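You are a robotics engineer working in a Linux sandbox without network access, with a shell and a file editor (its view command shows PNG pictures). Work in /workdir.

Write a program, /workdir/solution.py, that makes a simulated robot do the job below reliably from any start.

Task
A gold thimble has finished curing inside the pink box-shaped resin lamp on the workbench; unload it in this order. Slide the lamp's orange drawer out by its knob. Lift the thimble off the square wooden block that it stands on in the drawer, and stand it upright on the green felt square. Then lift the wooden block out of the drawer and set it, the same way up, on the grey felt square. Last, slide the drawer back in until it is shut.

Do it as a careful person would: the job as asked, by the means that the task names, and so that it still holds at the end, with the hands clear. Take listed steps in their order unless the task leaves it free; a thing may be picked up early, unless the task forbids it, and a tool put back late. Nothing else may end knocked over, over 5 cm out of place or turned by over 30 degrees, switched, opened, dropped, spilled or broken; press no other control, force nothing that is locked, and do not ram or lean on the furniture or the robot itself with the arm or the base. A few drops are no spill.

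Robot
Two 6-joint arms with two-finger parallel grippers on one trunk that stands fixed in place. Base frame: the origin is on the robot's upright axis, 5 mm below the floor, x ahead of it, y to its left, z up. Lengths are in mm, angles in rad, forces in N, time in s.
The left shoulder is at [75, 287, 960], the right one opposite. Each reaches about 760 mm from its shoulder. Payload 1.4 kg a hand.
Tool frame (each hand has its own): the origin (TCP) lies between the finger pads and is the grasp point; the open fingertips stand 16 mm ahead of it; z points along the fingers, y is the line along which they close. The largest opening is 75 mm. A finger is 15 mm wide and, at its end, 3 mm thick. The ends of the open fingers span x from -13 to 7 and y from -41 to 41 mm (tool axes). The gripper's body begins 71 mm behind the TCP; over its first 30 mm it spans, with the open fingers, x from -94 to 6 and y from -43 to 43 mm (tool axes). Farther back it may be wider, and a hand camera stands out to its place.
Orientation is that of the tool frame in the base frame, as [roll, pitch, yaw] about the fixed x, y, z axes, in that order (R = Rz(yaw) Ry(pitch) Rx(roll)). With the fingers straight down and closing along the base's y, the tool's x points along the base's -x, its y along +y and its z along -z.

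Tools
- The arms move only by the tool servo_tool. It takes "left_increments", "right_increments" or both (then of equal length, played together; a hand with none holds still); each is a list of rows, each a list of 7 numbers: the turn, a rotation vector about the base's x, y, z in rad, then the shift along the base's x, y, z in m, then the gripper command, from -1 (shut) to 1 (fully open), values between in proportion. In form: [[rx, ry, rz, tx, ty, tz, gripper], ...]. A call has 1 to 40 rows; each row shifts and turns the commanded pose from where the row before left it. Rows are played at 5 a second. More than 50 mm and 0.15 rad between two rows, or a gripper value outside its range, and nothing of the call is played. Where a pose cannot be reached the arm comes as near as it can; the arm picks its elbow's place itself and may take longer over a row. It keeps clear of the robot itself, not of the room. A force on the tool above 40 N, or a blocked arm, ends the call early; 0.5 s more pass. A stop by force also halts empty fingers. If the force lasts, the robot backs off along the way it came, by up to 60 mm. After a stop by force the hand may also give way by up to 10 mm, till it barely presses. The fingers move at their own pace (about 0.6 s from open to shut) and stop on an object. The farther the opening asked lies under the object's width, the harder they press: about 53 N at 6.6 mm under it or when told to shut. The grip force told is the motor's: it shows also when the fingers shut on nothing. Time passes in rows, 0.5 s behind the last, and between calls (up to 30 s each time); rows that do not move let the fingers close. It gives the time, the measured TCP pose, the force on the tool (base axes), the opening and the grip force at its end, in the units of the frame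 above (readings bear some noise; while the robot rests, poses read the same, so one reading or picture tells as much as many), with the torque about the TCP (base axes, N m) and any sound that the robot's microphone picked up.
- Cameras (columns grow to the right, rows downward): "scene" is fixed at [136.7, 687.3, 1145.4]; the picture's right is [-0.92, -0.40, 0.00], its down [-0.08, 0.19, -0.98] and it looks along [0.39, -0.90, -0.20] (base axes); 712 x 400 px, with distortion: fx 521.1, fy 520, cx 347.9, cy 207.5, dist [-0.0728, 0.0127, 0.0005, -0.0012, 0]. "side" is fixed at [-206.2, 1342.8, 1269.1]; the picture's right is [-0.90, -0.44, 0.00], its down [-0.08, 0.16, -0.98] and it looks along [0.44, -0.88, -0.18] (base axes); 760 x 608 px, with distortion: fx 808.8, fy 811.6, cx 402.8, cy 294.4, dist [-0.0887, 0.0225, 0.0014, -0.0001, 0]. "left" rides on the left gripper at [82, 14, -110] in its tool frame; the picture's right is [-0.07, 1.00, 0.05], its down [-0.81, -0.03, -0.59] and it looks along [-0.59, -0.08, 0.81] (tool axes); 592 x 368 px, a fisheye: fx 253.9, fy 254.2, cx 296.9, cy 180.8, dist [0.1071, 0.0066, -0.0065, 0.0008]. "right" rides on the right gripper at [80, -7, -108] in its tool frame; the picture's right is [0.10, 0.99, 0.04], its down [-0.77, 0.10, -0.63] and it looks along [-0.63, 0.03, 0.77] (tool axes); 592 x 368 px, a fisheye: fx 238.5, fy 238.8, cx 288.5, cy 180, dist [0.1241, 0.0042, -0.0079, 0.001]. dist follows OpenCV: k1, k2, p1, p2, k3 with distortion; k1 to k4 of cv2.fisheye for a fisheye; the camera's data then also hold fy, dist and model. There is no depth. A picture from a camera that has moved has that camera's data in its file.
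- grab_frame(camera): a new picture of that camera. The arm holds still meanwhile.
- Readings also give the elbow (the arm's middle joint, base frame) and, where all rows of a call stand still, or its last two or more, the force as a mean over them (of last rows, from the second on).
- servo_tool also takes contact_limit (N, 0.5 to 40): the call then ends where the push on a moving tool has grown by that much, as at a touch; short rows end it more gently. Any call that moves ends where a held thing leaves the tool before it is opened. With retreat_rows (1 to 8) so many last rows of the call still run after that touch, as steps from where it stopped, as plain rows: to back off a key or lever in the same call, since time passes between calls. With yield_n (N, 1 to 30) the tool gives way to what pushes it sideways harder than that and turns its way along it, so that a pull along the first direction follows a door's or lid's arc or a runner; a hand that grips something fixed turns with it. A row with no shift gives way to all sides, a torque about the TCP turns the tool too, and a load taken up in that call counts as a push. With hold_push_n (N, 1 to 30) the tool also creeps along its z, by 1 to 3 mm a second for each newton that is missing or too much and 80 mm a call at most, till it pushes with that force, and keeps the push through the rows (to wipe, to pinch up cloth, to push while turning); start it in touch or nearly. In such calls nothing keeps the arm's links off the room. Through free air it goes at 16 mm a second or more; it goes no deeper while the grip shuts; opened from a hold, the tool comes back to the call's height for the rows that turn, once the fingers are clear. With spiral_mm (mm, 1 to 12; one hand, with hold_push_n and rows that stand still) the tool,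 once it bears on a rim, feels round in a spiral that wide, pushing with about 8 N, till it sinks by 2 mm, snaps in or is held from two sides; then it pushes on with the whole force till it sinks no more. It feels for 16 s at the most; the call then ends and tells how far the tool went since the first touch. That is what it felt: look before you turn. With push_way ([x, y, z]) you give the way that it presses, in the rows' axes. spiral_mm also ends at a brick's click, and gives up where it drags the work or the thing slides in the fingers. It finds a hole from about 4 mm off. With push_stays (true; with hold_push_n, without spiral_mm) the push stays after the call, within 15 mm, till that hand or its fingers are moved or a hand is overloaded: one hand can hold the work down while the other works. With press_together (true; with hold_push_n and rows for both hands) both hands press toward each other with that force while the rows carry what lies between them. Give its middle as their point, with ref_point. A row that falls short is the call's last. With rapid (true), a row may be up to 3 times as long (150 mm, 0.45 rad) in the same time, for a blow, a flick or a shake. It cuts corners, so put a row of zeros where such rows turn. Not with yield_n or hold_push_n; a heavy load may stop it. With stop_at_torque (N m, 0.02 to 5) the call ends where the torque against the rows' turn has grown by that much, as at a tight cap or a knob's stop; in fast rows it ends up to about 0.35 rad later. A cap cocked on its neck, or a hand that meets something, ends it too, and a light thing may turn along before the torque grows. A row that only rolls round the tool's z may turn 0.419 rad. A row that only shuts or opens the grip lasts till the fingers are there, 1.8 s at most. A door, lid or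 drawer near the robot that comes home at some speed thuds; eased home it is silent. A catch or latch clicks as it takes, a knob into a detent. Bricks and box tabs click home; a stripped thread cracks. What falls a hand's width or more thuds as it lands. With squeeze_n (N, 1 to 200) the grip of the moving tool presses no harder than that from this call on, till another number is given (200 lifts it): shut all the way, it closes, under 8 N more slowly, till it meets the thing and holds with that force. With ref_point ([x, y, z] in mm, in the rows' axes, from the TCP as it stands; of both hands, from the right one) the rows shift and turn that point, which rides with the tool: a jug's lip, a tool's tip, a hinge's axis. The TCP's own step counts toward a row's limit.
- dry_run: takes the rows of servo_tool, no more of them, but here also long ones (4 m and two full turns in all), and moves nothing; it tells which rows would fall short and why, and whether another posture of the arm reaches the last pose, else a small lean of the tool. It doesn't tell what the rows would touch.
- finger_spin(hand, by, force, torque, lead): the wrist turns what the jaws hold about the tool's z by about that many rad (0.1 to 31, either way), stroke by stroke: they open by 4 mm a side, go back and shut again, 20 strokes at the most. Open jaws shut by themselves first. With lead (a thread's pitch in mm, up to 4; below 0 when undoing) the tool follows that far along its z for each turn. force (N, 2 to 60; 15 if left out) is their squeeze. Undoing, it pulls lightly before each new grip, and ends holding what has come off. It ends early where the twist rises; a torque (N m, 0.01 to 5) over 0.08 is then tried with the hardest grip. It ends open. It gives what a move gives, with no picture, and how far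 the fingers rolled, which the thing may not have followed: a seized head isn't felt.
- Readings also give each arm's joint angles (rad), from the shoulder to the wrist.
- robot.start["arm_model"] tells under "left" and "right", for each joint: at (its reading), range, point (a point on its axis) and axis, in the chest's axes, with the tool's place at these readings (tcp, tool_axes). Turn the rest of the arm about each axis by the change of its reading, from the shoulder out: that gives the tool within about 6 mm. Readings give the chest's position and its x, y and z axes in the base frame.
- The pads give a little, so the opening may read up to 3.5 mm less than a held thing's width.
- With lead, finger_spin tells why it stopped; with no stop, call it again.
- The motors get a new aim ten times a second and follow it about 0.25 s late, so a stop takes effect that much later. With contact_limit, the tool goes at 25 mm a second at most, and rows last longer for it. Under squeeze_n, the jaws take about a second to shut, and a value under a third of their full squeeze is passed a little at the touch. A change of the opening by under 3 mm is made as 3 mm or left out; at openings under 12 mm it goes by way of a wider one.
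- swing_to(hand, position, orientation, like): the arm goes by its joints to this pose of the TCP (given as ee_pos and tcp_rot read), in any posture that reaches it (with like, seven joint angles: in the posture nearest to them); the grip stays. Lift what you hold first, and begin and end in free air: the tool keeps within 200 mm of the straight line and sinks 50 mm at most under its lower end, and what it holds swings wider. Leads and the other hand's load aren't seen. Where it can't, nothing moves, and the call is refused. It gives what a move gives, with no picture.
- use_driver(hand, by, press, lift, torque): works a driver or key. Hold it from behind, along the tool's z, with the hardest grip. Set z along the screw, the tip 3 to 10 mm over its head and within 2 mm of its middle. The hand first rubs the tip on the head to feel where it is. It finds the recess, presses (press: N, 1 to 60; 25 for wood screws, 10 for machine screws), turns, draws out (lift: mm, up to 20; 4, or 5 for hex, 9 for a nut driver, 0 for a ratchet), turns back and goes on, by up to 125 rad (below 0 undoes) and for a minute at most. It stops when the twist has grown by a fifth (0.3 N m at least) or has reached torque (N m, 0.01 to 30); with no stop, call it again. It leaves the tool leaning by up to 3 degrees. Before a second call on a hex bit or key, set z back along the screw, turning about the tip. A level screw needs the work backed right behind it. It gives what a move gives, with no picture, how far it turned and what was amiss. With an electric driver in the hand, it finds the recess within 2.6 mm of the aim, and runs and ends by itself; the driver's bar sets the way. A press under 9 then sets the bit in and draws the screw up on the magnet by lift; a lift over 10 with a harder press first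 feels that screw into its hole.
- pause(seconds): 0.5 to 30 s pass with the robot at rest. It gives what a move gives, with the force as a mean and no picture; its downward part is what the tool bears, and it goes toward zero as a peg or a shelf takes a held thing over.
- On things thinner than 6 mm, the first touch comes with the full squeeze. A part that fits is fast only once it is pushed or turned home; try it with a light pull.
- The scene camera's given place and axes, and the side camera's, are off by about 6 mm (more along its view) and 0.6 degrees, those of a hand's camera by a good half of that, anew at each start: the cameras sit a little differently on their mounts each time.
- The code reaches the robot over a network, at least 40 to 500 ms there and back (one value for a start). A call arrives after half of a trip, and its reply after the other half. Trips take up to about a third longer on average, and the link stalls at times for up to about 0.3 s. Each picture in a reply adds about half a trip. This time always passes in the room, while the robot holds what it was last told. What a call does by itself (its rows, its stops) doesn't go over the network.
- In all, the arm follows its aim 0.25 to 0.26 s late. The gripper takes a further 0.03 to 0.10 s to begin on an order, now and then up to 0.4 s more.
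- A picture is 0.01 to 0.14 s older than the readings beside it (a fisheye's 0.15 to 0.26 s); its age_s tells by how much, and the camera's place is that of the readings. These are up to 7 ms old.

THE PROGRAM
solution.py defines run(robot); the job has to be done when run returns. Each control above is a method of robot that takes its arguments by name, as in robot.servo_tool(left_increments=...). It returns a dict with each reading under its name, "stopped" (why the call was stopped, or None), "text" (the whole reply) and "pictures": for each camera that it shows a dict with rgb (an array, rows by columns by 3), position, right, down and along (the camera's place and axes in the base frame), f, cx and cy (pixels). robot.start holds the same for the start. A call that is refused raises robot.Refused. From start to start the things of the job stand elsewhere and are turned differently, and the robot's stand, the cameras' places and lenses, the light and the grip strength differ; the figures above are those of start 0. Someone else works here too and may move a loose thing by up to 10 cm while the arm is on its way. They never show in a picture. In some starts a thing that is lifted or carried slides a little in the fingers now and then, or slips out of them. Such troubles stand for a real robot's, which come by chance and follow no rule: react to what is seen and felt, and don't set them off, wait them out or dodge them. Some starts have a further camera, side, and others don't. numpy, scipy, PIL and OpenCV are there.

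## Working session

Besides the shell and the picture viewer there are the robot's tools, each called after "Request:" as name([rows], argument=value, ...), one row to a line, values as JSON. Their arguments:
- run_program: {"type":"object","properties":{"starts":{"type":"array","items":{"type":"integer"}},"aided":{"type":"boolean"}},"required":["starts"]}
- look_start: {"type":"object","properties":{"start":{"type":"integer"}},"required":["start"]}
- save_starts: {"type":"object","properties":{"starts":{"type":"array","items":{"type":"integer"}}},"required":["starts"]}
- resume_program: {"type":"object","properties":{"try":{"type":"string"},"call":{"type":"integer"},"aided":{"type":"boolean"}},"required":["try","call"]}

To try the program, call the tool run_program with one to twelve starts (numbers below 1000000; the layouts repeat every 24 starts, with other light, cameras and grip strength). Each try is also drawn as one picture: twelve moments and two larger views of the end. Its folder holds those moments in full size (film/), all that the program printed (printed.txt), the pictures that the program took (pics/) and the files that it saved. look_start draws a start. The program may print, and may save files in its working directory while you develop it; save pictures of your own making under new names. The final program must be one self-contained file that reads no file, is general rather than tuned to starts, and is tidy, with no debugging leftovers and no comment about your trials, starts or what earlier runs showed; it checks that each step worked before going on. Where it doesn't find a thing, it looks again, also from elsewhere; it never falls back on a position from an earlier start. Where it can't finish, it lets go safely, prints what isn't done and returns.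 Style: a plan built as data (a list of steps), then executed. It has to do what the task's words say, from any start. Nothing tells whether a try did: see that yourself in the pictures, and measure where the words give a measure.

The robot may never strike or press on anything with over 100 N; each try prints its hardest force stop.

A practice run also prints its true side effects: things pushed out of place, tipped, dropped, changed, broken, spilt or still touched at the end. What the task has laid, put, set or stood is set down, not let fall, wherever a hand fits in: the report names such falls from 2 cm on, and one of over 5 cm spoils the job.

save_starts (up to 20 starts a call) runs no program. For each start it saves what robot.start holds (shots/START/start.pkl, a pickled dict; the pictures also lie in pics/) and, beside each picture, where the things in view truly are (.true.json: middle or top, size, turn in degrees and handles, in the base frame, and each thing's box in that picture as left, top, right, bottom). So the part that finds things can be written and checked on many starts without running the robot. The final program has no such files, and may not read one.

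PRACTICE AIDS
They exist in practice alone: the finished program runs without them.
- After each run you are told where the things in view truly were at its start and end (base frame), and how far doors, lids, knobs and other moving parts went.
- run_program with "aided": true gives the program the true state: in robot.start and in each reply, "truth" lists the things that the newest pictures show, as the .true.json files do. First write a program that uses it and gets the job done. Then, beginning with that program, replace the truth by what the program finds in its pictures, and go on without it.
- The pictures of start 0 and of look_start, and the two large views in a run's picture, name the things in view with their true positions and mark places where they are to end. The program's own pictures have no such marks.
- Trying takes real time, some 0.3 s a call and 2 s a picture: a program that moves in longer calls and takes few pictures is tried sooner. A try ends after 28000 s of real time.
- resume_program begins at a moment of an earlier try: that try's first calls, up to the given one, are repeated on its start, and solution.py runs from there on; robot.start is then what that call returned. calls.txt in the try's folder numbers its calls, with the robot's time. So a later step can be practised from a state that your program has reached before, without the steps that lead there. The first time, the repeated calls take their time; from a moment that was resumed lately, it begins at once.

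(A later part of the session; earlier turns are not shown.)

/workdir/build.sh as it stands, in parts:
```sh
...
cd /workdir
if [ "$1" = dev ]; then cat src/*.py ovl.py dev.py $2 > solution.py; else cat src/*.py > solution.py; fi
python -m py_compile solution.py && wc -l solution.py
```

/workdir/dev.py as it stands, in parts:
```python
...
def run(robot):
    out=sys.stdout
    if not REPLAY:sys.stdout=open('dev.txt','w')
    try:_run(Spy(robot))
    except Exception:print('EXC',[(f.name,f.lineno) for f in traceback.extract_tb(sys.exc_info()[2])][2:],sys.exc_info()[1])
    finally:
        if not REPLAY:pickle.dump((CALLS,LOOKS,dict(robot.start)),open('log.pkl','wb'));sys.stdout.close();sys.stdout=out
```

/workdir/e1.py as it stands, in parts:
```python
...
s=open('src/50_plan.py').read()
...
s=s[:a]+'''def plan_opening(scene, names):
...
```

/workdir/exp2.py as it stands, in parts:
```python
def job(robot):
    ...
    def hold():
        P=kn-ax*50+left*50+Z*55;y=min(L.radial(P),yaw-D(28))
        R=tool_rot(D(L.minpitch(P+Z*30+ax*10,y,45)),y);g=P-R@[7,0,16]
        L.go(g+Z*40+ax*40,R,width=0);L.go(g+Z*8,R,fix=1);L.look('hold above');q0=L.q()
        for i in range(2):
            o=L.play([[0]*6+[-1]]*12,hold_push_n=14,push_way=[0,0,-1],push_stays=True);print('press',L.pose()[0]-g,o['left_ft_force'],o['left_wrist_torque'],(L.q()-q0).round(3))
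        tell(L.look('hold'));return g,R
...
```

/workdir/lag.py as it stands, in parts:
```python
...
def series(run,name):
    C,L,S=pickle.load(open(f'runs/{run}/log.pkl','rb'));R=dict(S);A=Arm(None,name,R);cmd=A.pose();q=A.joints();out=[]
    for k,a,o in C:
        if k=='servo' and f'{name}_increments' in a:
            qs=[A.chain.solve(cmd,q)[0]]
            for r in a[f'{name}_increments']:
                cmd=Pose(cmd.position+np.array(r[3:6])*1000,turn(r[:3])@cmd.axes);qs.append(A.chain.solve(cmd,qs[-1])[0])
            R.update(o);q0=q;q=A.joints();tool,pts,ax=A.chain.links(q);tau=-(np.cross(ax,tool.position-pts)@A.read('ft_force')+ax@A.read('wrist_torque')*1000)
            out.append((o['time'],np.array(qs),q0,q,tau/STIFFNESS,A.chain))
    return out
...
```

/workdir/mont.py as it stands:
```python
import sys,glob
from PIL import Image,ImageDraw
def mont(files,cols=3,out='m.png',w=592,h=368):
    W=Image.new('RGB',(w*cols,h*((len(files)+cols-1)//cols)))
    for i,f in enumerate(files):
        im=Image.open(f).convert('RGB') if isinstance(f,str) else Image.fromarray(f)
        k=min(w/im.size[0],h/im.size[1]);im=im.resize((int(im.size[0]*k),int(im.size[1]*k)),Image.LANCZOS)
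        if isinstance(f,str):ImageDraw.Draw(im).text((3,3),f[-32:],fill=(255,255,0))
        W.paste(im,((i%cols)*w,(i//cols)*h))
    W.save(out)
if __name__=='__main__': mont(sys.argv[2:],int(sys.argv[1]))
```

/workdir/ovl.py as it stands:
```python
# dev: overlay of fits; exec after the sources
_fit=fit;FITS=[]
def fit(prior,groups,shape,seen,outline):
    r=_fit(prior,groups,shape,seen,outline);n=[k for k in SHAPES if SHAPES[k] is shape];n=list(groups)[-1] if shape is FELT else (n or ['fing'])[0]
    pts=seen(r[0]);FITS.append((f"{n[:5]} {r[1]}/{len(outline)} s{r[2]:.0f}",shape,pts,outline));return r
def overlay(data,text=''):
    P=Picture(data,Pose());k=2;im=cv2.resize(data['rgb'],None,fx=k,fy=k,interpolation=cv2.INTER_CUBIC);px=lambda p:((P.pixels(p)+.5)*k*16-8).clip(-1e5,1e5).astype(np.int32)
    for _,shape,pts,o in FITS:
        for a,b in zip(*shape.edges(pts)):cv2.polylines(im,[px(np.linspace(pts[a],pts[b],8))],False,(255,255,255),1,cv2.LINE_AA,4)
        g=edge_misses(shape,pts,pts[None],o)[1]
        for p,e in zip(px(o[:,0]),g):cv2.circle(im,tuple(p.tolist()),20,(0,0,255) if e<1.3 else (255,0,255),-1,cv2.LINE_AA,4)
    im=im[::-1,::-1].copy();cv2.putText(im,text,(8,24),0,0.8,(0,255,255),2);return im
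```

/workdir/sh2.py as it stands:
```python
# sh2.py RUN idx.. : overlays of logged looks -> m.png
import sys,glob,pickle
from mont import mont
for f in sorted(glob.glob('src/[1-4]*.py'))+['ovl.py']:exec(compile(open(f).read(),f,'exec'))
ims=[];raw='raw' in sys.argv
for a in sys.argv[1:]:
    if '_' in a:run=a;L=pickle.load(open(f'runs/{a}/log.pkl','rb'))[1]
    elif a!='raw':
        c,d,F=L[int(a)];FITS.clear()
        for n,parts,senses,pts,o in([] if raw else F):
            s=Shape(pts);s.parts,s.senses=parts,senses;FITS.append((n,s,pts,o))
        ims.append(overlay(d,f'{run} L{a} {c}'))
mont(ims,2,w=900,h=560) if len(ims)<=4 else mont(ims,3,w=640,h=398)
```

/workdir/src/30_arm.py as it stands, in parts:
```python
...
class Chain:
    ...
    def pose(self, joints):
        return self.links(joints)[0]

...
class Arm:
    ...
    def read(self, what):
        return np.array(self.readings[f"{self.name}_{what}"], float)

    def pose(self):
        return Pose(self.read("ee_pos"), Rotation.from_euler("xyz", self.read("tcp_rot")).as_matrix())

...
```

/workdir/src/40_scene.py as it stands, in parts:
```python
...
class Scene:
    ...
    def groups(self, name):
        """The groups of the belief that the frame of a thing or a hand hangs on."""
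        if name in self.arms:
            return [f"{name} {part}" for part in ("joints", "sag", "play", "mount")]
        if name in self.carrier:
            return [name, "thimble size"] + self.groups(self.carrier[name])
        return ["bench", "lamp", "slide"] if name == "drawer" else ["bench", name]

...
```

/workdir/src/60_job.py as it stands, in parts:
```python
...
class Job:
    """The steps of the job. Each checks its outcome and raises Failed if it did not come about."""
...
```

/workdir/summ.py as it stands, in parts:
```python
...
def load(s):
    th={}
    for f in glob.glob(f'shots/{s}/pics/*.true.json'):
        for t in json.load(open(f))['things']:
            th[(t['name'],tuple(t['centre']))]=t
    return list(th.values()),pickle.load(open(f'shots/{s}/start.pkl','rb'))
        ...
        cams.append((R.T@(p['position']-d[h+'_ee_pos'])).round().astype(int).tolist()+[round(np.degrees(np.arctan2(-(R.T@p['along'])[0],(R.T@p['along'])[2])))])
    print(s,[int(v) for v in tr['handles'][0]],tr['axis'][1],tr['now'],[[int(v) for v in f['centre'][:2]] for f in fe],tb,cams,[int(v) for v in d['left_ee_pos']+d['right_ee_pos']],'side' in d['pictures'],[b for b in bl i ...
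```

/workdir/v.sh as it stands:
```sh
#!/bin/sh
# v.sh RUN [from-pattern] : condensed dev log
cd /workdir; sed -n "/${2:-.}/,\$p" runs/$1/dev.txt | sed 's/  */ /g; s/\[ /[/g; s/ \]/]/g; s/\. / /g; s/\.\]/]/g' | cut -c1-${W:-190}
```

Request:
run_program(starts=[3,9,16,19,21,34,2,11], aided=true)

```text
start 3: the program ran to its end; ended at 147 s after 106 calls; force stops 0; side effects: none; picture: runs/013_start3/film.png
truly, at the start (base frame, mm): resin lamp tray middle [701.0, -37.0, 881.0], slid to 0.0 (shut 0.0, open 105.0); thimble middle [706.0, -37.0, 909.0], turned -89.0 degrees; felt patch middle [412.0, -173.0, 865.0], turned 43.0 degrees; printing block middle [706.0, -37.0, 887.0], turned -89.0 degrees; felt patch middle [502.0, 70.0, 865.0], turned 30.0 degrees; resin pendant middle [436.0, -85.0, 866.0], turned -89.0 degrees; felt flower middle [421.0, 168.0, 865.0], turned -90.0 degrees; resin pendant middle [416.0, -18.0, 866.0], turned -76.0 degrees; wooden tag middle [438.0, 241.0, 865.0], turned -92.0 degrees; tape cassette middle [513.0, -321.0, 870.0], turned -72.0 degrees; label printer text key middle [669.0, -223.0, 914.0], slid to -0.0 (shut 0.0, open 3.0); glue gun dock power switch middle [632.0, 152.0, 887.0], turned to -10.0 degrees (shut -10.0, open 10.0); resin lamp start key middle [697.0, -87.0, 954.0], slid to -0.0 (shut 0.0, open 3.0); label printer print key middle [671.0, -293.0, 914.0], slid to -0.0 (shut 0.0, open 3.0); chipboard tag middle [489.0, -495.0, 864.0], turned -87.0 degrees; glue gun trigger middle [682.0, 183.0, 962.0], slid to -0.0 (shut 0.0, open 9.0)
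truly, at the end (base frame, mm): resin lamp tray middle [700.0, -35.0, 881.0], slid to 0.0 (shut 0.0, open 105.0); thimble middle [412.0, -173.0, 878.0], turned -95.0 degrees; felt patch middle [412.0, -173.0, 865.0], turned 43.0 degrees; printing block middle [505.0, 79.0, 880.0], turned -119.0 degrees; felt patch middle [502.0, 70.0, 865.0], turned 30.0 degrees; wooden tag middle [438.0, 241.0, 865.0], turned -92.0 degrees; felt flower middle [421.0, 168.0, 865.0], turned -90.0 degrees; tape cassette middle [513.0, -321.0, 870.0], turned -72.0 degrees; resin pendant middle [436.0, -85.0, 866.0], turned -89.0 degrees; resin pendant middle [416.0, -18.0, 866.0], turned -76.0 degrees; glue gun dock power switch middle [632.0, 152.0, 887.0], turned to -10.0 degrees (shut -10.0, open 10.0); glue gun trigger middle [682.0, 183.0, 962.0], slid to -0.0 (shut 0.0, open 9.0); label printer text key middle [669.0, -223.0, 914.0], slid to -0.0 (shut 0.0, open 3.0); label printer print key middle [671.0, -293.0, 914.0], slid to -0.0 (shut 0.0, open 3.0); chipboard tag middle [489.0, -495.0, 864.0], turned -87.0 degrees; leather patch middle [416.0, 538.0, 864.0], turned -89.0 degrees
truly, parts that move: resin lamp tray slides from 0 (shut) to 105 (open) mm: 0 at the start, 0 to 104.9 on the way, 0 at the end; label printer text key slides from 0 (shut) to 3 (open) mm: -0 at the start, -0 to -0 on the way, -0 at the end; glue gun dock power switch turns from -10 (shut) to 10 (open) degrees: -10 at the start, -10 to -10 on the way, -10 at the end; resin lamp start key slides from 0 (shut) to 3 (open) mm: -0 at the start, -0 to -0 on the way, -0 at the end; label printer print key slides from 0 (shut) to 3 (open) mm: -0 at the start, -0 to -0 on the way, -0 at the end; glue gun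 trigger slides from 0 (shut) to 9 (open) mm: -0 at the start, -0 to -0 on the way, -0 at the end; embosser crank turns from 0 (shut) to 1080 (open) degrees: 0 at the start, 0 to 0 on the way, 0 at the end

start 9: the program ran to its end; ended at 198 s after 106 calls; force stops 0; side effects: none; picture: runs/013_start9/film.png
truly, at the start (base frame, mm): resin lamp tray middle [715.0, -46.0, 887.0], slid to 0.0 (shut 0.0, open 105.0); felt patch middle [538.0, -86.0, 870.0], turned 142.0 degrees; printing block middle [721.0, -46.0, 893.0], turned -91.0 degrees; felt patch middle [438.0, 94.0, 870.0], turned 89.0 degrees; resin pendant middle [427.0, -86.0, 871.0], turned -37.0 degrees; wooden tag middle [460.0, 293.0, 870.0], turned -100.0 degrees; felt flower middle [441.0, 192.0, 870.0], turned -87.0 degrees; resin pendant middle [432.0, -13.0, 871.0], turned -128.0 degrees; tape cassette middle [515.0, -327.0, 876.0], turned -109.0 degrees; leather patch middle [455.0, 540.0, 870.0], turned -91.0 degrees; embosser crank middle [590.0, 527.0, 926.0], turned to 0.0 degrees (shut 0.0, open 1080.0); label printer text key middle [677.0, -230.0, 919.0], slid to -0.0 (shut 0.0, open 3.0); chipboard tag middle [461.0, -486.0, 869.0], turned -75.0 degrees; leather patch middle [457.0, 630.0, 870.0], turned -91.0 degrees; glue gun dock power switch middle [655.0, 146.0, 892.0], turned to -10.0 degrees (shut -10.0, open 10.0); label printer print key middle [675.0, -300.0, 919.0], slid to -0.0 (shut 0.0, open 3.0)
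truly, at the end (base frame, mm): resin lamp tray middle [715.0, -45.0, 887.0], slid to 0.0 (shut 0.0, open 105.0); thimble middle [533.0, -84.0, 885.0], turned -84.0 degrees; felt patch middle [538.0, -86.0, 870.0], turned 142.0 degrees; printing block middle [442.0, 95.0, 885.0], turned -43.0 degrees; felt patch middle [438.0, 94.0, 870.0], turned 89.0 degrees; felt flower middle [441.0, 192.0, 870.0], turned -87.0 degrees; wooden tag middle [460.0, 293.0, 870.0], turned -100.0 degrees; tape cassette middle [515.0, -327.0, 876.0], turned -109.0 degrees; resin pendant middle [427.0, -86.0, 871.0], turned -37.0 degrees; resin pendant middle [432.0, -13.0, 871.0], turned -128.0 degrees; chipboard tag middle [461.0, -486.0, 869.0], turned -75.0 degrees; label printer text key middle [677.0, -230.0, 919.0], slid to -0.0 (shut 0.0, open 3.0); label printer print key middle [675.0, -300.0, 919.0], slid to -0.0 (shut 0.0, open 3.0); glue gun dock power switch middle [655.0, 146.0, 892.0], turned to -10.0 degrees (shut -10.0, open 10.0); glue gun trigger middle [706.0, 174.0, 967.0], slid to -0.0 (shut 0.0, open 9.0); rubber stamp middle [640.0, -437.0, 903.0], turned -110.0 degrees
truly, parts that move: resin lamp tray slides from 0 (shut) to 105 (open) mm: 0 at the start, 0 to 100 on the way, 0 at the end; embosser crank turns from 0 (shut) to 1080 (open) degrees: 0 at the start, 0 to 0 on the way, 0 at the end; label printer text key slides from 0 (shut) to 3 (open) mm: -0 at the start, -0 to -0 on the way, -0 at the end; glue gun dock power switch turns from -10 (shut) to 10 (open) degrees: -10 at the start, -10 to -10 on the way, -10 at the end; label printer print key slides from 0 (shut) to 3 (open) mm: -0 at the start, -0 to -0 on the way, -0 at the end; glue gun trigger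 slides from 0 (shut) to 9 (open) mm: -0 at the start, -0 to -0 on the way, -0 at the end; resin lamp start key slides from 0 (shut) to 3 (open) mm: -0 at the start, -0 to -0 on the way, -0 at the end

start 16: the program ran to its end; ended at 193 s after 108 calls; force stops 0; side effects: none; picture: runs/013_start16/film.png
truly, at the start (base frame, mm): resin lamp tray middle [706.0, 6.0, 885.0], slid to 0.0 (shut 0.0, open 105.0); felt patch middle [546.0, -41.0, 869.0], turned 81.0 degrees; printing block middle [711.0, 6.0, 891.0], turned -86.0 degrees; felt patch middle [497.0, 235.0, 869.0], turned -18.0 degrees; felt flower middle [404.0, 201.0, 868.0], turned -80.0 degrees; resin pendant middle [439.0, -56.0, 869.0], turned -101.0 degrees; resin pendant middle [429.0, 15.0, 869.0], turned -69.0 degrees; wooden tag middle [399.0, 309.0, 868.0], turned -60.0 degrees; glue gun dock power switch middle [627.0, 190.0, 890.0], turned to -10.0 degrees (shut -10.0, open 10.0); chipboard tag middle [455.0, -423.0, 867.0], turned -80.0 degrees; tape cassette middle [524.0, -382.0, 874.0], turned -141.0 degrees; glue gun trigger middle [675.0, 224.0, 965.0], slid to -0.0 (shut 0.0, open 9.0)
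truly, at the end (base frame, mm): resin lamp tray middle [706.0, 6.0, 885.0], slid to 0.0 (shut 0.0, open 105.0); thimble middle [542.0, -45.0, 883.0], turned -86.0 degrees; felt patch middle [546.0, -41.0, 869.0], turned 81.0 degrees; printing block middle [500.0, 236.0, 884.0], turned -100.0 degrees; felt patch middle [497.0, 235.0, 869.0], turned -18.0 degrees; felt flower middle [404.0, 201.0, 868.0], turned -80.0 degrees; wooden tag middle [399.0, 309.0, 868.0], turned -60.0 degrees; resin pendant middle [439.0, -56.0, 869.0], turned -101.0 degrees; chipboard tag middle [455.0, -423.0, 867.0], turned -80.0 degrees; tape cassette middle [524.0, -382.0, 874.0], turned -141.0 degrees; resin pendant middle [429.0, 15.0, 869.0], turned -69.0 degrees; glue gun dock power switch middle [627.0, 190.0, 890.0], turned to -10.0 degrees (shut -10.0, open 10.0); glue gun trigger middle [675.0, 224.0, 965.0], slid to -0.0 (shut 0.0, open 9.0); glue gun middle [700.0, 226.0, 955.0], turned -86.0 degrees; label printer text key middle [685.0, -181.0, 917.0], slid to -0.0 (shut 0.0, open 3.0); label printer print key middle [690.0, -251.0, 918.0], slid to -0.0 (shut 0.0, open 3.0)
truly, parts that move: resin lamp tray slides from 0 (shut) to 105 (open) mm: 0 at the start, 0 to 100.8 on the way, 0 at the end; glue gun dock power switch turns from -10 (shut) to 10 (open) degrees: -10 at the start, -10 to -10 on the way, -10 at the end; glue gun trigger slides from 0 (shut) to 9 (open) mm: -0 at the start, -0 to -0 on the way, -0 at the end; embosser crank turns from 0 (shut) to 1080 (open) degrees: 0 at the start, 0 to 0 on the way, 0 at the end; label printer text key slides from 0 (shut) to 3 (open) mm: -0 at the start, -0 to -0 on the way, -0 at the end; label printer print key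 slides from 0 (shut) to 3 (open) mm: -0 at the start, -0 to -0 on the way, -0 at the end; resin lamp start key slides from 0 (shut) to 3 (open) mm: -0 at the start, -0 to -0 on the way, -0 at the end

start 19: the program ran to its end; ended at 174 s after 110 calls; force stops 0; side effects: none; picture: runs/013_start19/film.png
truly, at the start (base frame, mm): resin lamp tray middle [731.0, 35.0, 886.0], slid to 0.0 (shut 0.0, open 105.0); felt patch middle [574.0, 8.0, 870.0], turned -10.0 degrees; printing block middle [737.0, 36.0, 892.0], turned -83.0 degrees; felt patch middle [521.0, 218.0, 870.0], turned -96.0 degrees; felt flower middle [428.0, 210.0, 869.0], turned -82.0 degrees; resin pendant middle [467.0, 29.0, 870.0], turned -132.0 degrees; resin pendant middle [477.0, -32.0, 870.0], turned -84.0 degrees; wooden tag middle [411.0, 374.0, 869.0], turned -107.0 degrees; tape cassette middle [567.0, -362.0, 875.0], turned -48.0 degrees; glue gun dock power switch middle [645.0, 216.0, 891.0], turned to -10.0 degrees (shut -10.0, open 10.0)
truly, at the end (base frame, mm): resin lamp tray middle [731.0, 35.0, 886.0], slid to 0.0 (shut 0.0, open 105.0); thimble middle [554.0, 6.0, 883.0], turned -57.0 degrees; felt patch middle [574.0, 8.0, 870.0], turned -10.0 degrees; printing block middle [525.0, 216.0, 884.0], turned -102.0 degrees; felt patch middle [521.0, 218.0, 870.0], turned -96.0 degrees; felt flower middle [428.0, 210.0, 869.0], turned -82.0 degrees; wooden tag middle [411.0, 374.0, 869.0], turned -107.0 degrees; resin pendant middle [477.0, -32.0, 870.0], turned -84.0 degrees; tape cassette middle [567.0, -362.0, 875.0], turned -48.0 degrees; resin pendant middle [467.0, 29.0, 870.0], turned -132.0 degrees; chipboard tag middle [531.0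, -441.0, 868.0], turned -75.0 degrees; glue gun dock power switch middle [645.0, 216.0, 891.0], turned to -10.0 degrees (shut -10.0, open 10.0); glue gun trigger middle [692.0, 252.0, 966.0], slid to -0.0 (shut 0.0, open 9.0); rubber stamp middle [621.0, -442.0, 902.0], turned -89.0 degrees; glue gun middle [717.0, 255.0, 956.0], turned -83.0 degrees; glue gun dock middle [687.0, 251.0, 887.0], turned -83.0 degrees
truly, parts that move: resin lamp tray slides from 0 (shut) to 105 (open) mm: 0 at the start, 0 to 100.5 on the way, 0 at the end; glue gun dock power switch turns from -10 (shut) to 10 (open) degrees: -10 at the start, -10 to -10 on the way, -10 at the end; glue gun trigger slides from 0 (shut) to 9 (open) mm: -0 at the start, -0 to -0 on the way, -0 at the end; embosser crank turns from 0 (shut) to 1080 (open) degrees: 0 at the start, 0 to 0 on the way, 0 at the end; embosser roller turns from 0 (shut) to 360 (open) degrees: 0 at the start, 0 to 0 on the way, 0 at the end; resin lamp start key slides from 0 (shut) to 3 (open) mm: -0 at the start, -0 to -0 on the way, -0 at the end; label printer print key slides from 0 (shut) to 3 (open) mm: -0 at the start, -0 to -0 on the way, -0 at the end; label printer text key slides from 0 (shut) to 3 (open) mm: -0 at the start, -0 to -0 on the way, -0 at the end

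start 21: the program ran to its end; ended at 180 s after 112 calls; force stops 0; side effects: none; picture: runs/013_start21/film.png
truly, at the start (base frame, mm): resin lamp tray middle [721.0, -42.0, 887.0], slid to 0.0 (shut 0.0, open 105.0); thimble middle [726.0, -43.0, 917.0], turned -95.0 degrees; felt patch middle [424.0, -167.0, 871.0], turned -103.0 degrees; printing block middle [726.0, -43.0, 893.0], turned -95.0 degrees; felt patch middle [549.0, 0.0, 871.0], turned -142.0 degrees; resin pendant middle [445.0, 1.0, 871.0], turned -75.0 degrees; resin pendant middle [453.0, -68.0, 871.0], turned -96.0 degrees; felt flower middle [478.0, 205.0, 870.0], turned -93.0 degrees; wooden tag middle [504.0, 259.0, 870.0], turned -61.0 degrees; chipboard tag middle [411.0, -416.0, 869.0], turned -98.0 degrees; tape cassette middle [503.0, -367.0, 876.0], turned -39.0 degrees; glue gun dock power switch middle [671.0, 152.0, 892.0], turned to -10.0 degrees (shut -10.0, open 10.0)
truly, at the end (base frame, mm): resin lamp tray middle [722.0, -43.0, 887.0], slid to 0.0 (shut 0.0, open 105.0); thimble middle [427.0, -168.0, 885.0], turned -100.0 degrees; felt patch middle [424.0, -167.0, 871.0], turned -103.0 degrees; printing block middle [529.0, 5.0, 885.0], turned -105.0 degrees; felt patch middle [549.0, 0.0, 871.0], turned -142.0 degrees; felt flower middle [478.0, 205.0, 870.0], turned -93.0 degrees; wooden tag middle [504.0, 259.0, 870.0], turned -61.0 degrees; chipboard tag middle [411.0, -416.0, 869.0], turned -98.0 degrees; tape cassette middle [503.0, -367.0, 876.0], turned -39.0 degrees; resin pendant middle [453.0, -68.0, 871.0], turned -96.0 degrees; resin pendant middle [445.0, 1.0, 871.0], turned -75.0 degrees; label printer print key middle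 [666.0, -294.0, 919.0], slid to -0.0 (shut 0.0, open 3.0); label printer text key middle [672.0, -224.0, 919.0], slid to -0.0 (shut 0.0, open 3.0); rubber stamp middle [607.0, -417.0, 903.0], turned -105.0 degrees; glue gun dock power switch middle [671.0, 152.0, 892.0], turned to -10.0 degrees (shut -10.0, open 10.0); glue gun trigger middle [724.0, 178.0, 967.0], slid to -0.0 (shut 0.0, open 9.0)
truly, parts that move: resin lamp tray slides from 0 (shut) to 105 (open) mm: 0 at the start, 0 to 99.4 on the way, 0 at the end; glue gun dock power switch turns from -10 (shut) to 10 (open) degrees: -10 at the start, -10 to -10 on the way, -10 at the end; glue gun trigger slides from 0 (shut) to 9 (open) mm: -0 at the start, -0 to -0 on the way, -0 at the end; label printer text key slides from 0 (shut) to 3 (open) mm: -0 at the start, -0 to -0 on the way, -0 at the end; label printer print key slides from 0 (shut) to 3 (open) mm: -0 at the start, -0 to -0 on the way, -0 at the end; resin lamp start key slides from 0 (shut) to 3 (open) mm: -0 at the start, -0 to -0 on the way, -0 at the end

start 34: the program ran to its end; ended at 182 s after 106 calls; force stops 0; side effects: none; picture: runs/013_start34/film.png
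truly, at the start (base frame, mm): resin lamp tray middle [733.0, 90.0, 880.0], slid to 0.0 (shut 0.0, open 105.0); thimble middle [738.0, 91.0, 910.0], turned -84.0 degrees; felt patch middle [500.0, -93.0, 864.0], turned 39.0 degrees; printing block middle [738.0, 91.0, 886.0], turned -84.0 degrees; felt patch middle [526.0, 289.0, 864.0], turned 74.0 degrees; chipboard tag middle [507.0, -359.0, 862.0], turned -79.0 degrees; rubber stamp middle [603.0, -362.0, 896.0], turned -111.0 degrees; resin pendant middle [450.0, 85.0, 864.0], turned -122.0 degrees; felt flower middle [428.0, 269.0, 863.0], turned -83.0 degrees; tape cassette middle [636.0, -257.0, 869.0], turned -129.0 degrees; resin pendant middle [455.0, 10.0, 864.0], turned -90.0 degrees; sign board middle [558.0, -534.0, 867.0], turned -84.0 degrees; ink pad middle [739.0, -347.0, 867.0], turned -129.0 degrees; stamps drawer middle [672.0, -440.0, 725.0], slid to 0.0 (shut 0.0, open 328.0); wooden tag middle [440.0, 435.0, 863.0], turned -121.0 degrees; label printer print key middle [727.0, -167.0, 912.0], slid to -0.0 (shut 0.0, open 3.0)
truly, at the end (base frame, mm): resin lamp tray middle [733.0, 90.0, 880.0], slid to 0.0 (shut 0.0, open 105.0); thimble middle [502.0, -92.0, 878.0], turned -109.0 degrees; felt patch middle [500.0, -93.0, 864.0], turned 39.0 degrees; printing block middle [526.0, 290.0, 878.0], turned -89.0 degrees; felt patch middle [526.0, 289.0, 864.0], turned 74.0 degrees; felt flower middle [428.0, 269.0, 863.0], turned -83.0 degrees; resin pendant middle [450.0, 85.0, 864.0], turned -122.0 degrees; chipboard tag middle [507.0, -359.0, 862.0], turned -79.0 degrees; wooden tag middle [440.0, 435.0, 863.0], turned -121.0 degrees; resin pendant middle [455.0, 10.0, 864.0], turned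 -90.0 degrees; rubber stamp middle [603.0, -362.0, 896.0], turned -111.0 degrees; tape cassette middle [636.0, -257.0, 869.0], turned -129.0 degrees; glue gun dock power switch middle [647.0, 272.0, 885.0], turned to -10.0 degrees (shut -10.0, open 10.0); glue gun trigger middle [694.0, 307.0, 960.0], slid to -0.0 (shut 0.0, open 9.0); glue gun middle [718.0, 310.0, 950.0], turned -84.0 degrees; glue gun dock middle [689.0, 307.0, 881.0], turned -84.0 degrees
truly, parts that move: resin lamp tray slides from 0 (shut) to 105 (open) mm: 0 at the start, 0 to 97.5 on the way, 0 at the end; stamps drawer slides from 0 (shut) to 328 (open) mm: 0 at the start, 0 to 0 on the way, 0 at the end; label printer print key slides from 0 (shut) to 3 (open) mm: -0 at the start, -0 to -0 on the way, -0 at the end; glue gun dock power switch turns from -10 (shut) to 10 (open) degrees: -10 at the start, -10 to -10 on the way, -10 at the end; glue gun trigger slides from 0 (shut) to 9 (open) mm: -0 at the start, -0 to -0 on the way, -0 at the end; resin lamp start key slides from 0 (shut) to 3 (open) mm: -0 at the start, -0 to -0 on the way, -0 at the end; label printer text key slides from 0 (shut) to 3 (open) mm: -0 at the start, -0 to -0 on the way, -0 at the end; label printer lid turns from 0 (shut) to 100 (open) degrees: -0 at the start, -0 to -0 on the way, -0 at the end

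start 2: the program ran to its end; ended at 153 s after 110 calls; force stops 0; side effects: none; picture: runs/013_start2/film.png
truly, at the start (base frame, mm): resin lamp tray middle [669.0, -110.0, 876.0], slid to 0.0 (shut 0.0, open 105.0); thimble middle [674.0, -111.0, 904.0], turned -95.0 degrees; felt patch middle [383.0, -257.0, 859.0], turned 39.0 degrees; printing block middle [674.0, -111.0, 882.0], turned -95.0 degrees; felt patch middle [520.0, 7.0, 859.0], turned 144.0 degrees; resin pendant middle [395.0, -140.0, 860.0], turned -41.0 degrees; felt flower middle [421.0, 135.0, 859.0], turned -96.0 degrees; resin pendant middle [392.0, -57.0, 860.0], turned -66.0 degrees; wooden tag middle [462.0, 216.0, 859.0], turned -62.0 degrees; tape cassette middle [460.0, -375.0, 865.0], turned -143.0 degrees; chipboard tag middle [353.0, -472.0, 858.0], turned -93.0 degrees; glue gun dock power switch middle [621.0, 85.0, 881.0], turned to -10.0 degrees (shut -10.0, open 10.0); label printer text key middle [619.0, -292.0, 908.0], slid to -0.0 (shut 0.0, open 3.0); resin lamp start key middle [660.0, -160.0, 948.0], slid to -0.0 (shut 0.0, open 3.0); label printer print key middle [613.0, -361.0, 908.0], slid to -0.0 (shut 0.0, open 3.0); glue gun trigger middle [673.0, 110.0, 956.0], slid to -0.0 (shut 0.0, open 9.0)
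truly, at the end (base frame, mm): resin lamp tray middle [669.0, -111.0, 876.0], slid to 0.0 (shut 0.0, open 105.0); thimble middle [383.0, -258.0, 873.0], turned -121.0 degrees; felt patch middle [383.0, -257.0, 859.0], turned 39.0 degrees; printing block middle [524.0, 11.0, 874.0], turned -58.0 degrees; felt patch middle [520.0, 7.0, 859.0], turned 144.0 degrees; wooden tag middle [462.0, 216.0, 859.0], turned -62.0 degrees; felt flower middle [421.0, 135.0, 859.0], turned -96.0 degrees; resin pendant middle [395.0, -140.0, 860.0], turned -41.0 degrees; tape cassette middle [460.0, -375.0, 865.0], turned -143.0 degrees; resin pendant middle [392.0, -57.0, 860.0], turned -66.0 degrees; label printer text key middle [619.0, -292.0, 908.0], slid to -0.0 (shut 0.0, open 3.0); chipboard tag middle [353.0, -472.0, 858.0], turned -93.0 degrees; label printer print key middle [613.0, -361.0, 908.0], slid to -0.0 (shut 0.0, open 3.0); glue gun dock power switch middle [621.0, 85.0, 881.0], turned to -10.0 degrees (shut -10.0, open 10.0); glue gun trigger middle [673.0, 110.0, 956.0], slid to -0.0 (shut 0.0, open 9.0); resin lamp start key middle [660.0, -160.0, 948.0], slid to -0.0 (shut 0.0, open 3.0)
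truly, parts that move: resin lamp tray slides from 0 (shut) to 105 (open) mm: 0 at the start, 0 to 100.3 on the way, 0 at the end; glue gun dock power switch turns from -10 (shut) to 10 (open) degrees: -10 at the start, -10 to -10 on the way, -10 at the end; label printer text key slides from 0 (shut) to 3 (open) mm: -0 at the start, -0 to -0 on the way, -0 at the end; resin lamp start key slides from 0 (shut) to 3 (open) mm: -0 at the start, -0 to -0 on the way, -0 at the end; label printer print key slides from 0 (shut) to 3 (open) mm: -0 at the start, -0 to -0 on the way, -0 at the end; glue gun trigger slides from 0 (shut) to 9 (open) mm: -0 at the start, -0 to -0 on the way, -0 at the end; embosser crank turns from 0 (shut) to 1080 (open) degrees: 0 at the start, 0 to 0 on the way, 0 at the end

start 11: the program ran to its end; ended at 151 s after 106 calls; force stops 0; side effects: none; picture: runs/013_start11/film.png
truly, at the start (base frame, mm): resin lamp tray middle [753.0, 48.0, 888.0], slid to 0.0 (shut 0.0, open 105.0); felt patch middle [583.0, -201.0, 872.0], turned 24.0 degrees; printing block middle [758.0, 48.0, 894.0], turned -83.0 degrees; felt patch middle [534.0, 200.0, 872.0], turned 73.0 degrees; felt flower middle [447.0, 221.0, 872.0], turned -85.0 degrees; resin pendant middle [481.0, -36.0, 873.0], turned -34.0 degrees; resin pendant middle [482.0, 41.0, 873.0], turned -125.0 degrees; wooden tag middle [428.0, 348.0, 872.0], turned -107.0 degrees
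truly, at the end (base frame, mm): resin lamp tray middle [752.0, 48.0, 888.0], slid to 0.0 (shut 0.0, open 105.0); thimble middle [581.0, -203.0, 886.0], turned -102.0 degrees; felt patch middle [584.0, -201.0, 872.0], turned 24.0 degrees; printing block middle [535.0, 200.0, 887.0], turned -102.0 degrees; felt patch middle [534.0, 200.0, 872.0], turned 73.0 degrees; felt flower middle [447.0, 221.0, 872.0], turned -85.0 degrees; wooden tag middle [428.0, 348.0, 872.0], turned -107.0 degrees; resin pendant middle [481.0, -36.0, 873.0], turned -34.0 degrees; resin pendant middle [482.0, 41.0, 873.0], turned -125.0 degrees; chipboard tag middle [568.0, -426.0, 871.0], turned -58.0 degrees; tape cassette middle [643.0, -332.0, 877.0], turned -129.0 degrees; glue gun dock power switch middle [665.0, 229.0, 894.0], turned to -10.0 degrees (shut -10.0, open 10.0); glue gun trigger middle [712.0, 264.0, 969.0], slid to -0.0 (shut 0.0, open 9.0); glue gun dock middle [707.0, 264.0, 889.0], turned -83.0 degrees; glue gun middle [737.0, 267.0, 958.0], turned -83.0 degrees; label printer print key middle [749.0, -209.0, 921.0], slid to -0.0 (shut 0.0, open 3.0)
truly, parts that move: resin lamp tray slides from 0 (shut) to 105 (open) mm: 0 at the start, 0 to 100.1 on the way, 0 at the end; glue gun dock power switch turns from -10 (shut) to 10 (open) degrees: -10 at the start, -10 to -10 on the way, -10 at the end; glue gun trigger slides from 0 (shut) to 9 (open) mm: -0 at the start, -0 to -0 on the way, -0 at the end; embosser crank turns from 0 (shut) to 1080 (open) degrees: 0 at the start, 0 to 0 on the way, 0 at the end; label printer print key slides from 0 (shut) to 3 (open) mm: -0 at the start, -0 to -0 on the way, -0 at the end; label printer text key slides from 0 (shut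) to 3 (open) mm: -0 at the start, -0 to -0 on the way, -0 at the end; resin lamp start key slides from 0 (shut) to 3 (open) mm: -0 at the start, -0 to -0 on the way, -0 at the end
```

```bash
cd /workdir && cat > sl.py <<'E'
# sl.py RUN.. : est/true slide while the knob is held
import sys,re
for r in sys.argv[1:]:
    t=open(f'runs/{r}/dev.txt').read();out=[]
    for m in re.finditer(r'L(\d+) (\w) \|(.*?)\|.*slide (\S+) lamp.*\n(?:\s+true slide (\S+))?|(slide the drawer shut)|(stand the thimble)',t):
        if m[6] or m[7]:out.append('||');continue
        la=re.search(r'lamp (\d+)/(\d+)',m[3]);ok=la and int(la[1])>=max(12,int(la[2])/2)
        if out.count('||')!=1:out.append(f"{m[2]}{float(m[4]):.0f}{'' if m[5] is None else '%+.0f'%(float(m[4])-float(m[5]))}{'*' if ok else ''}")
    print(r,*out[2:]);print(*[l[:150] for l in t.split('\n') if '!!' in l or 'TROUB' in l or 'EXC' in l],sep='\n',end='')
E
python sl.py 013_start{3,9,16,19,21,34,2,11}; W=170 ./v.sh 013_start3 'set the block' | head -36
```

```text
013_start3 l-1-1* l-0-0* r-0-0* r-0-0* r16+0* r56+0* r90+0 r101+0 l101+1 || || l101-4* l101-4* r102-3* r101-4 r80-3 r43-0* r14-0* r5-0* r-1-1* l-0-0
   !! None {'heard': 'thud'}013_start9 l-1-1* l-1-1* r-1-1* r-1-1* r12-0* r50+0* r91+2 r102+2 l102+2 || || l99-1* l98-1* r98-1 r98-2 r79-2 r41-1* r14-1* r5-1* r-1-1* l-0-0
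013_start16 l-0-0* l-0-0* r-0-0* r-1-1* r15-1* r55+0* r92+1 r102+1 r100+0 r87-1* l86-2 || || l85-2* l84-4* r84-4* r84-4 r63-1* r23-0* r4-1* r-1-1* l-0-0
013_start19 l-0-0* l-0-0* r-0-0* r-1-1* r14-1* r54-1* r92-0 r101+1 r100-0 r90-1 r88-0 l87-1 || || l87-1* l87-1* r87-1* r87-1 r67-1* r26-0* r5-1* r-1-1* l-0-0
013_start21 l-1-1* l-0-0* r-1-1* r-1-1* r17-0* r57+1 r92+1 r101+2 r99-0 r94-1 r88-1 l88-0 || || l87-1* l87-2* r87-2* r87-2 r68-3 r30-0* r11-0* r3-1* r-1-1* l-1-1
   !! None {'heard': 'thud'}013_start34 l-1-1* l-0-0* r-1-1* r-1-1* r17-1* r59+2 r93+3 r100+2 l100+3 || || l94-3* l94-3* r94-3* r94-3 r71-3 r34-1* r14-1* r5-1* r-2-2* l-1-1
   !! None {'heard': 'thud'}013_start2 l0+0 r-0-0 l-1-1* l-0-0* r-1-1* r-0-0* r16+1* r58+2* r91+3 r102+3 l102+2 || || l99-1* l98-2* r98-2 r98-2 r76-2 r37-0* r16+0* r5+0* r-0-0* l-0-0
013_start11 l-1-1* l-0-0* r-0-0* r-0-0* r15-2* r53-1* r91-0 r100+0 l100+0 || || l98-2* l97-3* r97-3* r97-3* r78-1 r39-0* r14-1* r5-1* r-1-1* l-1-1
set the block on the grey felt
 go l t80 [549 -33 969] pitch 45 yaw 3 err [1.1 0.5 -1.9] [0 0 -0.1] F [7.4 -6.9 2.9] w 75.0
 L19 l | fing 90/233 s0, drawe 237/251 s2, grey 71/71 s1, lamp 31/35 s2, block 17/21 s1 | jump block 6.2 drawe 5.4 grey 5.4 lamp 6.3 | slide 98.4 lamp [640.1 -29.4 1.6]
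 true slide 100.6 lamp [630.6 -37 897] 1.1 imble [412.0, -173.0] z6 t0 block [605.0, -38.0] z13 t0
 go l t81 [575 -29 923] pitch 45 yaw 2 err [0.4 2.3 3.8] [-0.3 -0.2 0.3] F [3.2 -3 3.1] w 75.0
 L20 l | fing 121/230 s1, drawe 303/310 s10, grey 115/117 s1, lamp 40/53 s0 | jump drawe 7.9 grey 6.6 lamp 9.7 | slide 99.2 lamp [640.4 -28.5 1.7]
 true slide 100.6 lamp [630.6 -37 897] 1.1 imble [412.0, -173.0] z6 t0 block [605.0, -38.0] z13 t0
 go l t83 [588 -28 894] pitch 44 yaw 3 err [0.2 0.9 7.7] [-0.4 -0.5 -0.2] F [-6.5 4.7 0.1] w 75.0
 go l t84 [591 -29 897] pitch 46 yaw 1 err [1.3 1 3] [0 -0.4 -0.1] F [-1.7 0.2 0.3] w 75.0
 grip l (0,) 49.6 29.3 moved [-0.1 -0.8 1]
 go l t89 [574 -21 951] pitch 45 yaw 2 err [0.5 0.3 -1] [-0.2 -0.2 0.1] F [-2.5 3.9 -2.9] w 49.6
 L21 l | drawe 251/299 s10 | jump drawe 4.0 | slide 99.6 lamp [639.8 -27.9 1.5]
 true slide 100.9 lamp [629.9 -35 897] -0.0 imble [412.0, -173.0] z6 t0 block [587.0, -19.0] z61 t2
 est block left [597.2 -21.6 59.5] tilt 2 true ([587.0, -19.0], 61.0, 2)
 go l t92 [499 85 973] pitch 46 yaw -29 err [-1 2.3 -2.9] [0.3 0.6 0.3] F [4.7 -3.9 1.7] w 49.6
 L22 l | drawe 113/128 s3, green 68/74 s1, grey 174/174 s3, thimb 9/17 s0 | jump drawe 2.9 green 1.2 grey 0.9 | slide 100.3 lamp [639.1 -28.4 1]
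 true slide 104.9 lamp [629.9 -35 897] -0.0 imble [412.0, -173.0] z6 t0 block [507.0, 80.0] z83 t1
 est block left [512.3 79.4 78.7] tilt 1 true ([507.0, 80.0], 83.0, 1)
 go l t95 [499 85 922] pitch 47 yaw -29 err [-3.5 0.4 -2.2] [0.3 0.7 -0.2] F [1.2 0.6 1.8] w 49.6
 L23 l | drawe 81/110 s3, green 40/61 s2, grey 174/176 s2, lamp 18/22 s0, thimb 7/13 s0 | jump drawe 4.2 green 3.9 grey 3.7 lamp 3.5 | slide 101.2 lamp [639 -28.5 1.3]
 true slide 104.9 lamp [629.9 -35 897] -0.0 imble [412.0, -173.0] z6 t0 block [506.0, 80.0] z33 t1
 est block left [511.2 77.3 30.6] tilt 1 true ([506.0, 80.0], 33.0, 1)
 go l t97 [496 84 892] pitch 47 yaw -29 err [-1 0.5 0] [-0 0.4 -0.1] F [3.3 -2 1.3] w 49.6
 L24 l | drawe 75/88 s1, lamp 23/24 s0, thimb 9/16 s0 | jump drawe 1.6 lamp 1.9 | slide 101.4 lamp [638.9 -28.6 1.2]
 true slide 104.9 lamp [629.9 -35 897] -0.0 imble [412.0, -173.0] z6 t0 block [505.0, 79.0] z6 t0
 est block left [510.3 76.5 1.9] tilt 1 true ([505.0, 79.0], 6.0, 0)
 grip l (np.float64(63.6),) 63.6 0.1 moved [0.1 -0.3 -0.2]
 go l t101 [487 84 932] pitch 46 yaw -29 err [0.3 1.2 -0.9] [0 0.2 -0.2] F [-0.3 1.1 -3.2] w 63.6
 L25 l | fing 152/193 s0, drawe 98/110 s0, green 57/75 s0, lamp 21/24 s0, thimb 7/13 s0, block 33/95 s8 | jump drawe 1.2 green 1.6 lamp 1.7 | slide 101.8 lamp [638.9 -28.
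 true slide 104.9 lamp [629.9 -35 897] -0.0 imble [412.0, -173.0] z6 t0 block [505.0, 79.0] z6 t0
 go l t104 [375 235 1051] pitch 30 yaw -37 err [-0.4 -1.7 -0.5] [0 0.3 -0.1] F [-0.9 0.3 -3.8] w 75.0
 L26 l | fing 153/209 s0, drawe 58/62 s2, green 47/49 s0, lamp 7/13 s0, block 22/42 s7 | jump block 11.3 drawe 7.1 green 6.8 | slide 101.9 lamp [637.3 -29 1]
 true slide 104.9 lamp [629.9 -35 897] -0.0 imble [412.0, -173.0] z6 t0 block [505.0, 79.0] z6 t0
 est block bench [518.5 80.3 2.2] tilt 1 true ([505.0, 79.0], 6.0, 0)
slide the drawer shut
 go l t107 [604 47 1010] pitch 60 yaw -28 err [-2.5 1.4 -3.2] [0.3 0.3 0.1] F [-8.6 5.6 -2.2] w 0.0
```

```bash
cd /workdir && cat > replay.py <<'E'
# replay.py RUN [stop_call] : run current sources on a logged run's replies (exec 'hook' afterwards via -i)
import sys,glob,pickle
for f in sorted(glob.glob('src/*.py'))+['ovl.py','dev.py']:exec(compile(open(f).read(),f,'exec'))
REPLAY=1
class Done(BaseException):pass
class Rep:
    class Refused(Exception):pass
    def __init__(s,run,stop=10**9):s.C,_,s.start=pickle.load(open(f'runs/{run}/log.pkl','rb'));s.i=0;s.stop=stop
    def nxt(s,k):
        if s.i>=min(s.stop,len(s.C)) or s.C[s.i][0]!=k:raise Done()
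        s.i+=1;return s.C[s.i-1][2]
    def servo_tool(s,**k):return s.nxt('servo')
    def grab_frame(s,**k):return s.nxt('grab')
_init=Job.__init__
def init(s,r):
    global J;J=s;_init(s,r)
Job.__init__=init
def replay(name,stop=10**9,quiet=True):
    import io,contextlib
    CALLS.clear();LOOKS.clear();TR.clear();buf=io.StringIO()
    with contextlib.redirect_stdout(buf if quiet else sys.stdout):
        try:run(Rep(name,stop))
        except Done:pass
    return J,buf.getvalue()
E
cat > t1.py <<'E'
exec(open('replay.py').read())
C=Rep('013_start3').C;g=[i for i,c in enumerate(C) if c[0]=='grab']
J,_=replay('013_start3',g[20]+4)
np.set_printoptions(precision=2)
S=J.scene
for n in S.groups('left'):print(n,S.belief[n])
for i in range(g[18],g[22]):
    if C[i][0]=='servo':o=C[i][2];print(i,o['left_joint angles'],o['left_ee_pos'],o['left_ft_force'],o['left_wrist_torque'])
print(S.pose('block').position,S.belief['bench'],S.pose('left').position,S.belief['block'])
E
python t1.py; python sh2.py 013_start3 19 20 21 25
```

```text
left joints [-1.28  0.25 -0.63 -0.94  0.17  3.81]
left sag [-0.19  0.82  0.62]
left play [ 0.1   0.18  0.11  0.12 -0.05 -0.11]
left mount [ 2.68  1.39  0.01 -0.    0.06  0.  ]
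54 [0.7, 1.03, 0.0, 0.457, 1.028, 2.066, 0.492] [550.0, -32.8, 967.2] [7.4, -6.9, 2.9] [0.04, 0.08, -0.03]
56 [0.66, 1.035, 0.0, 0.62, 0.826, 2.035, 0.461] [575.2, -26.5, 927.0] [3.2, -3.0, 3.1] [0.06, 0.05, 0.08]
58 [0.646, 1.154, 0.0, 0.483, 0.853, 2.026, 0.45] [587.7, -27.3, 901.6] [-6.5, 4.7, 0.1] [0.04, -0.04, 0.01]
59 [0.644, 1.103, 0.0, 0.609, 0.738, 2.032, 0.442] [592.8, -28.5, 900.1] [-1.7, 0.2, 0.3] [-0.01, -0.06, 0.03]
60 [0.642, 1.089, 0.0, 0.635, 0.719, 2.025, 0.443] [592.7, -29.3, 901.1] [6.0, -5.3, 1.0] [0.02, 0.11, 0.04]
61 [0.651, 1.044, 0.0, 0.51, 0.927, 2.028, 0.449] [574.1, -20.3, 950.5] [-2.5, 3.9, -2.9] [-0.06, -0.06, -0.06]
63 [0.445, 0.295, 0.0, 1.689, 0.356, 1.531, -0.077] [498.2, 87.5, 970.0] [4.7, -3.9, 1.7] [0.05, 0.09, 0.1]
[614.39 -30.39 872.95] [861.36] [600.51 -21.51 899.37] [0. 0. 0. 0. 0. 0.]
```

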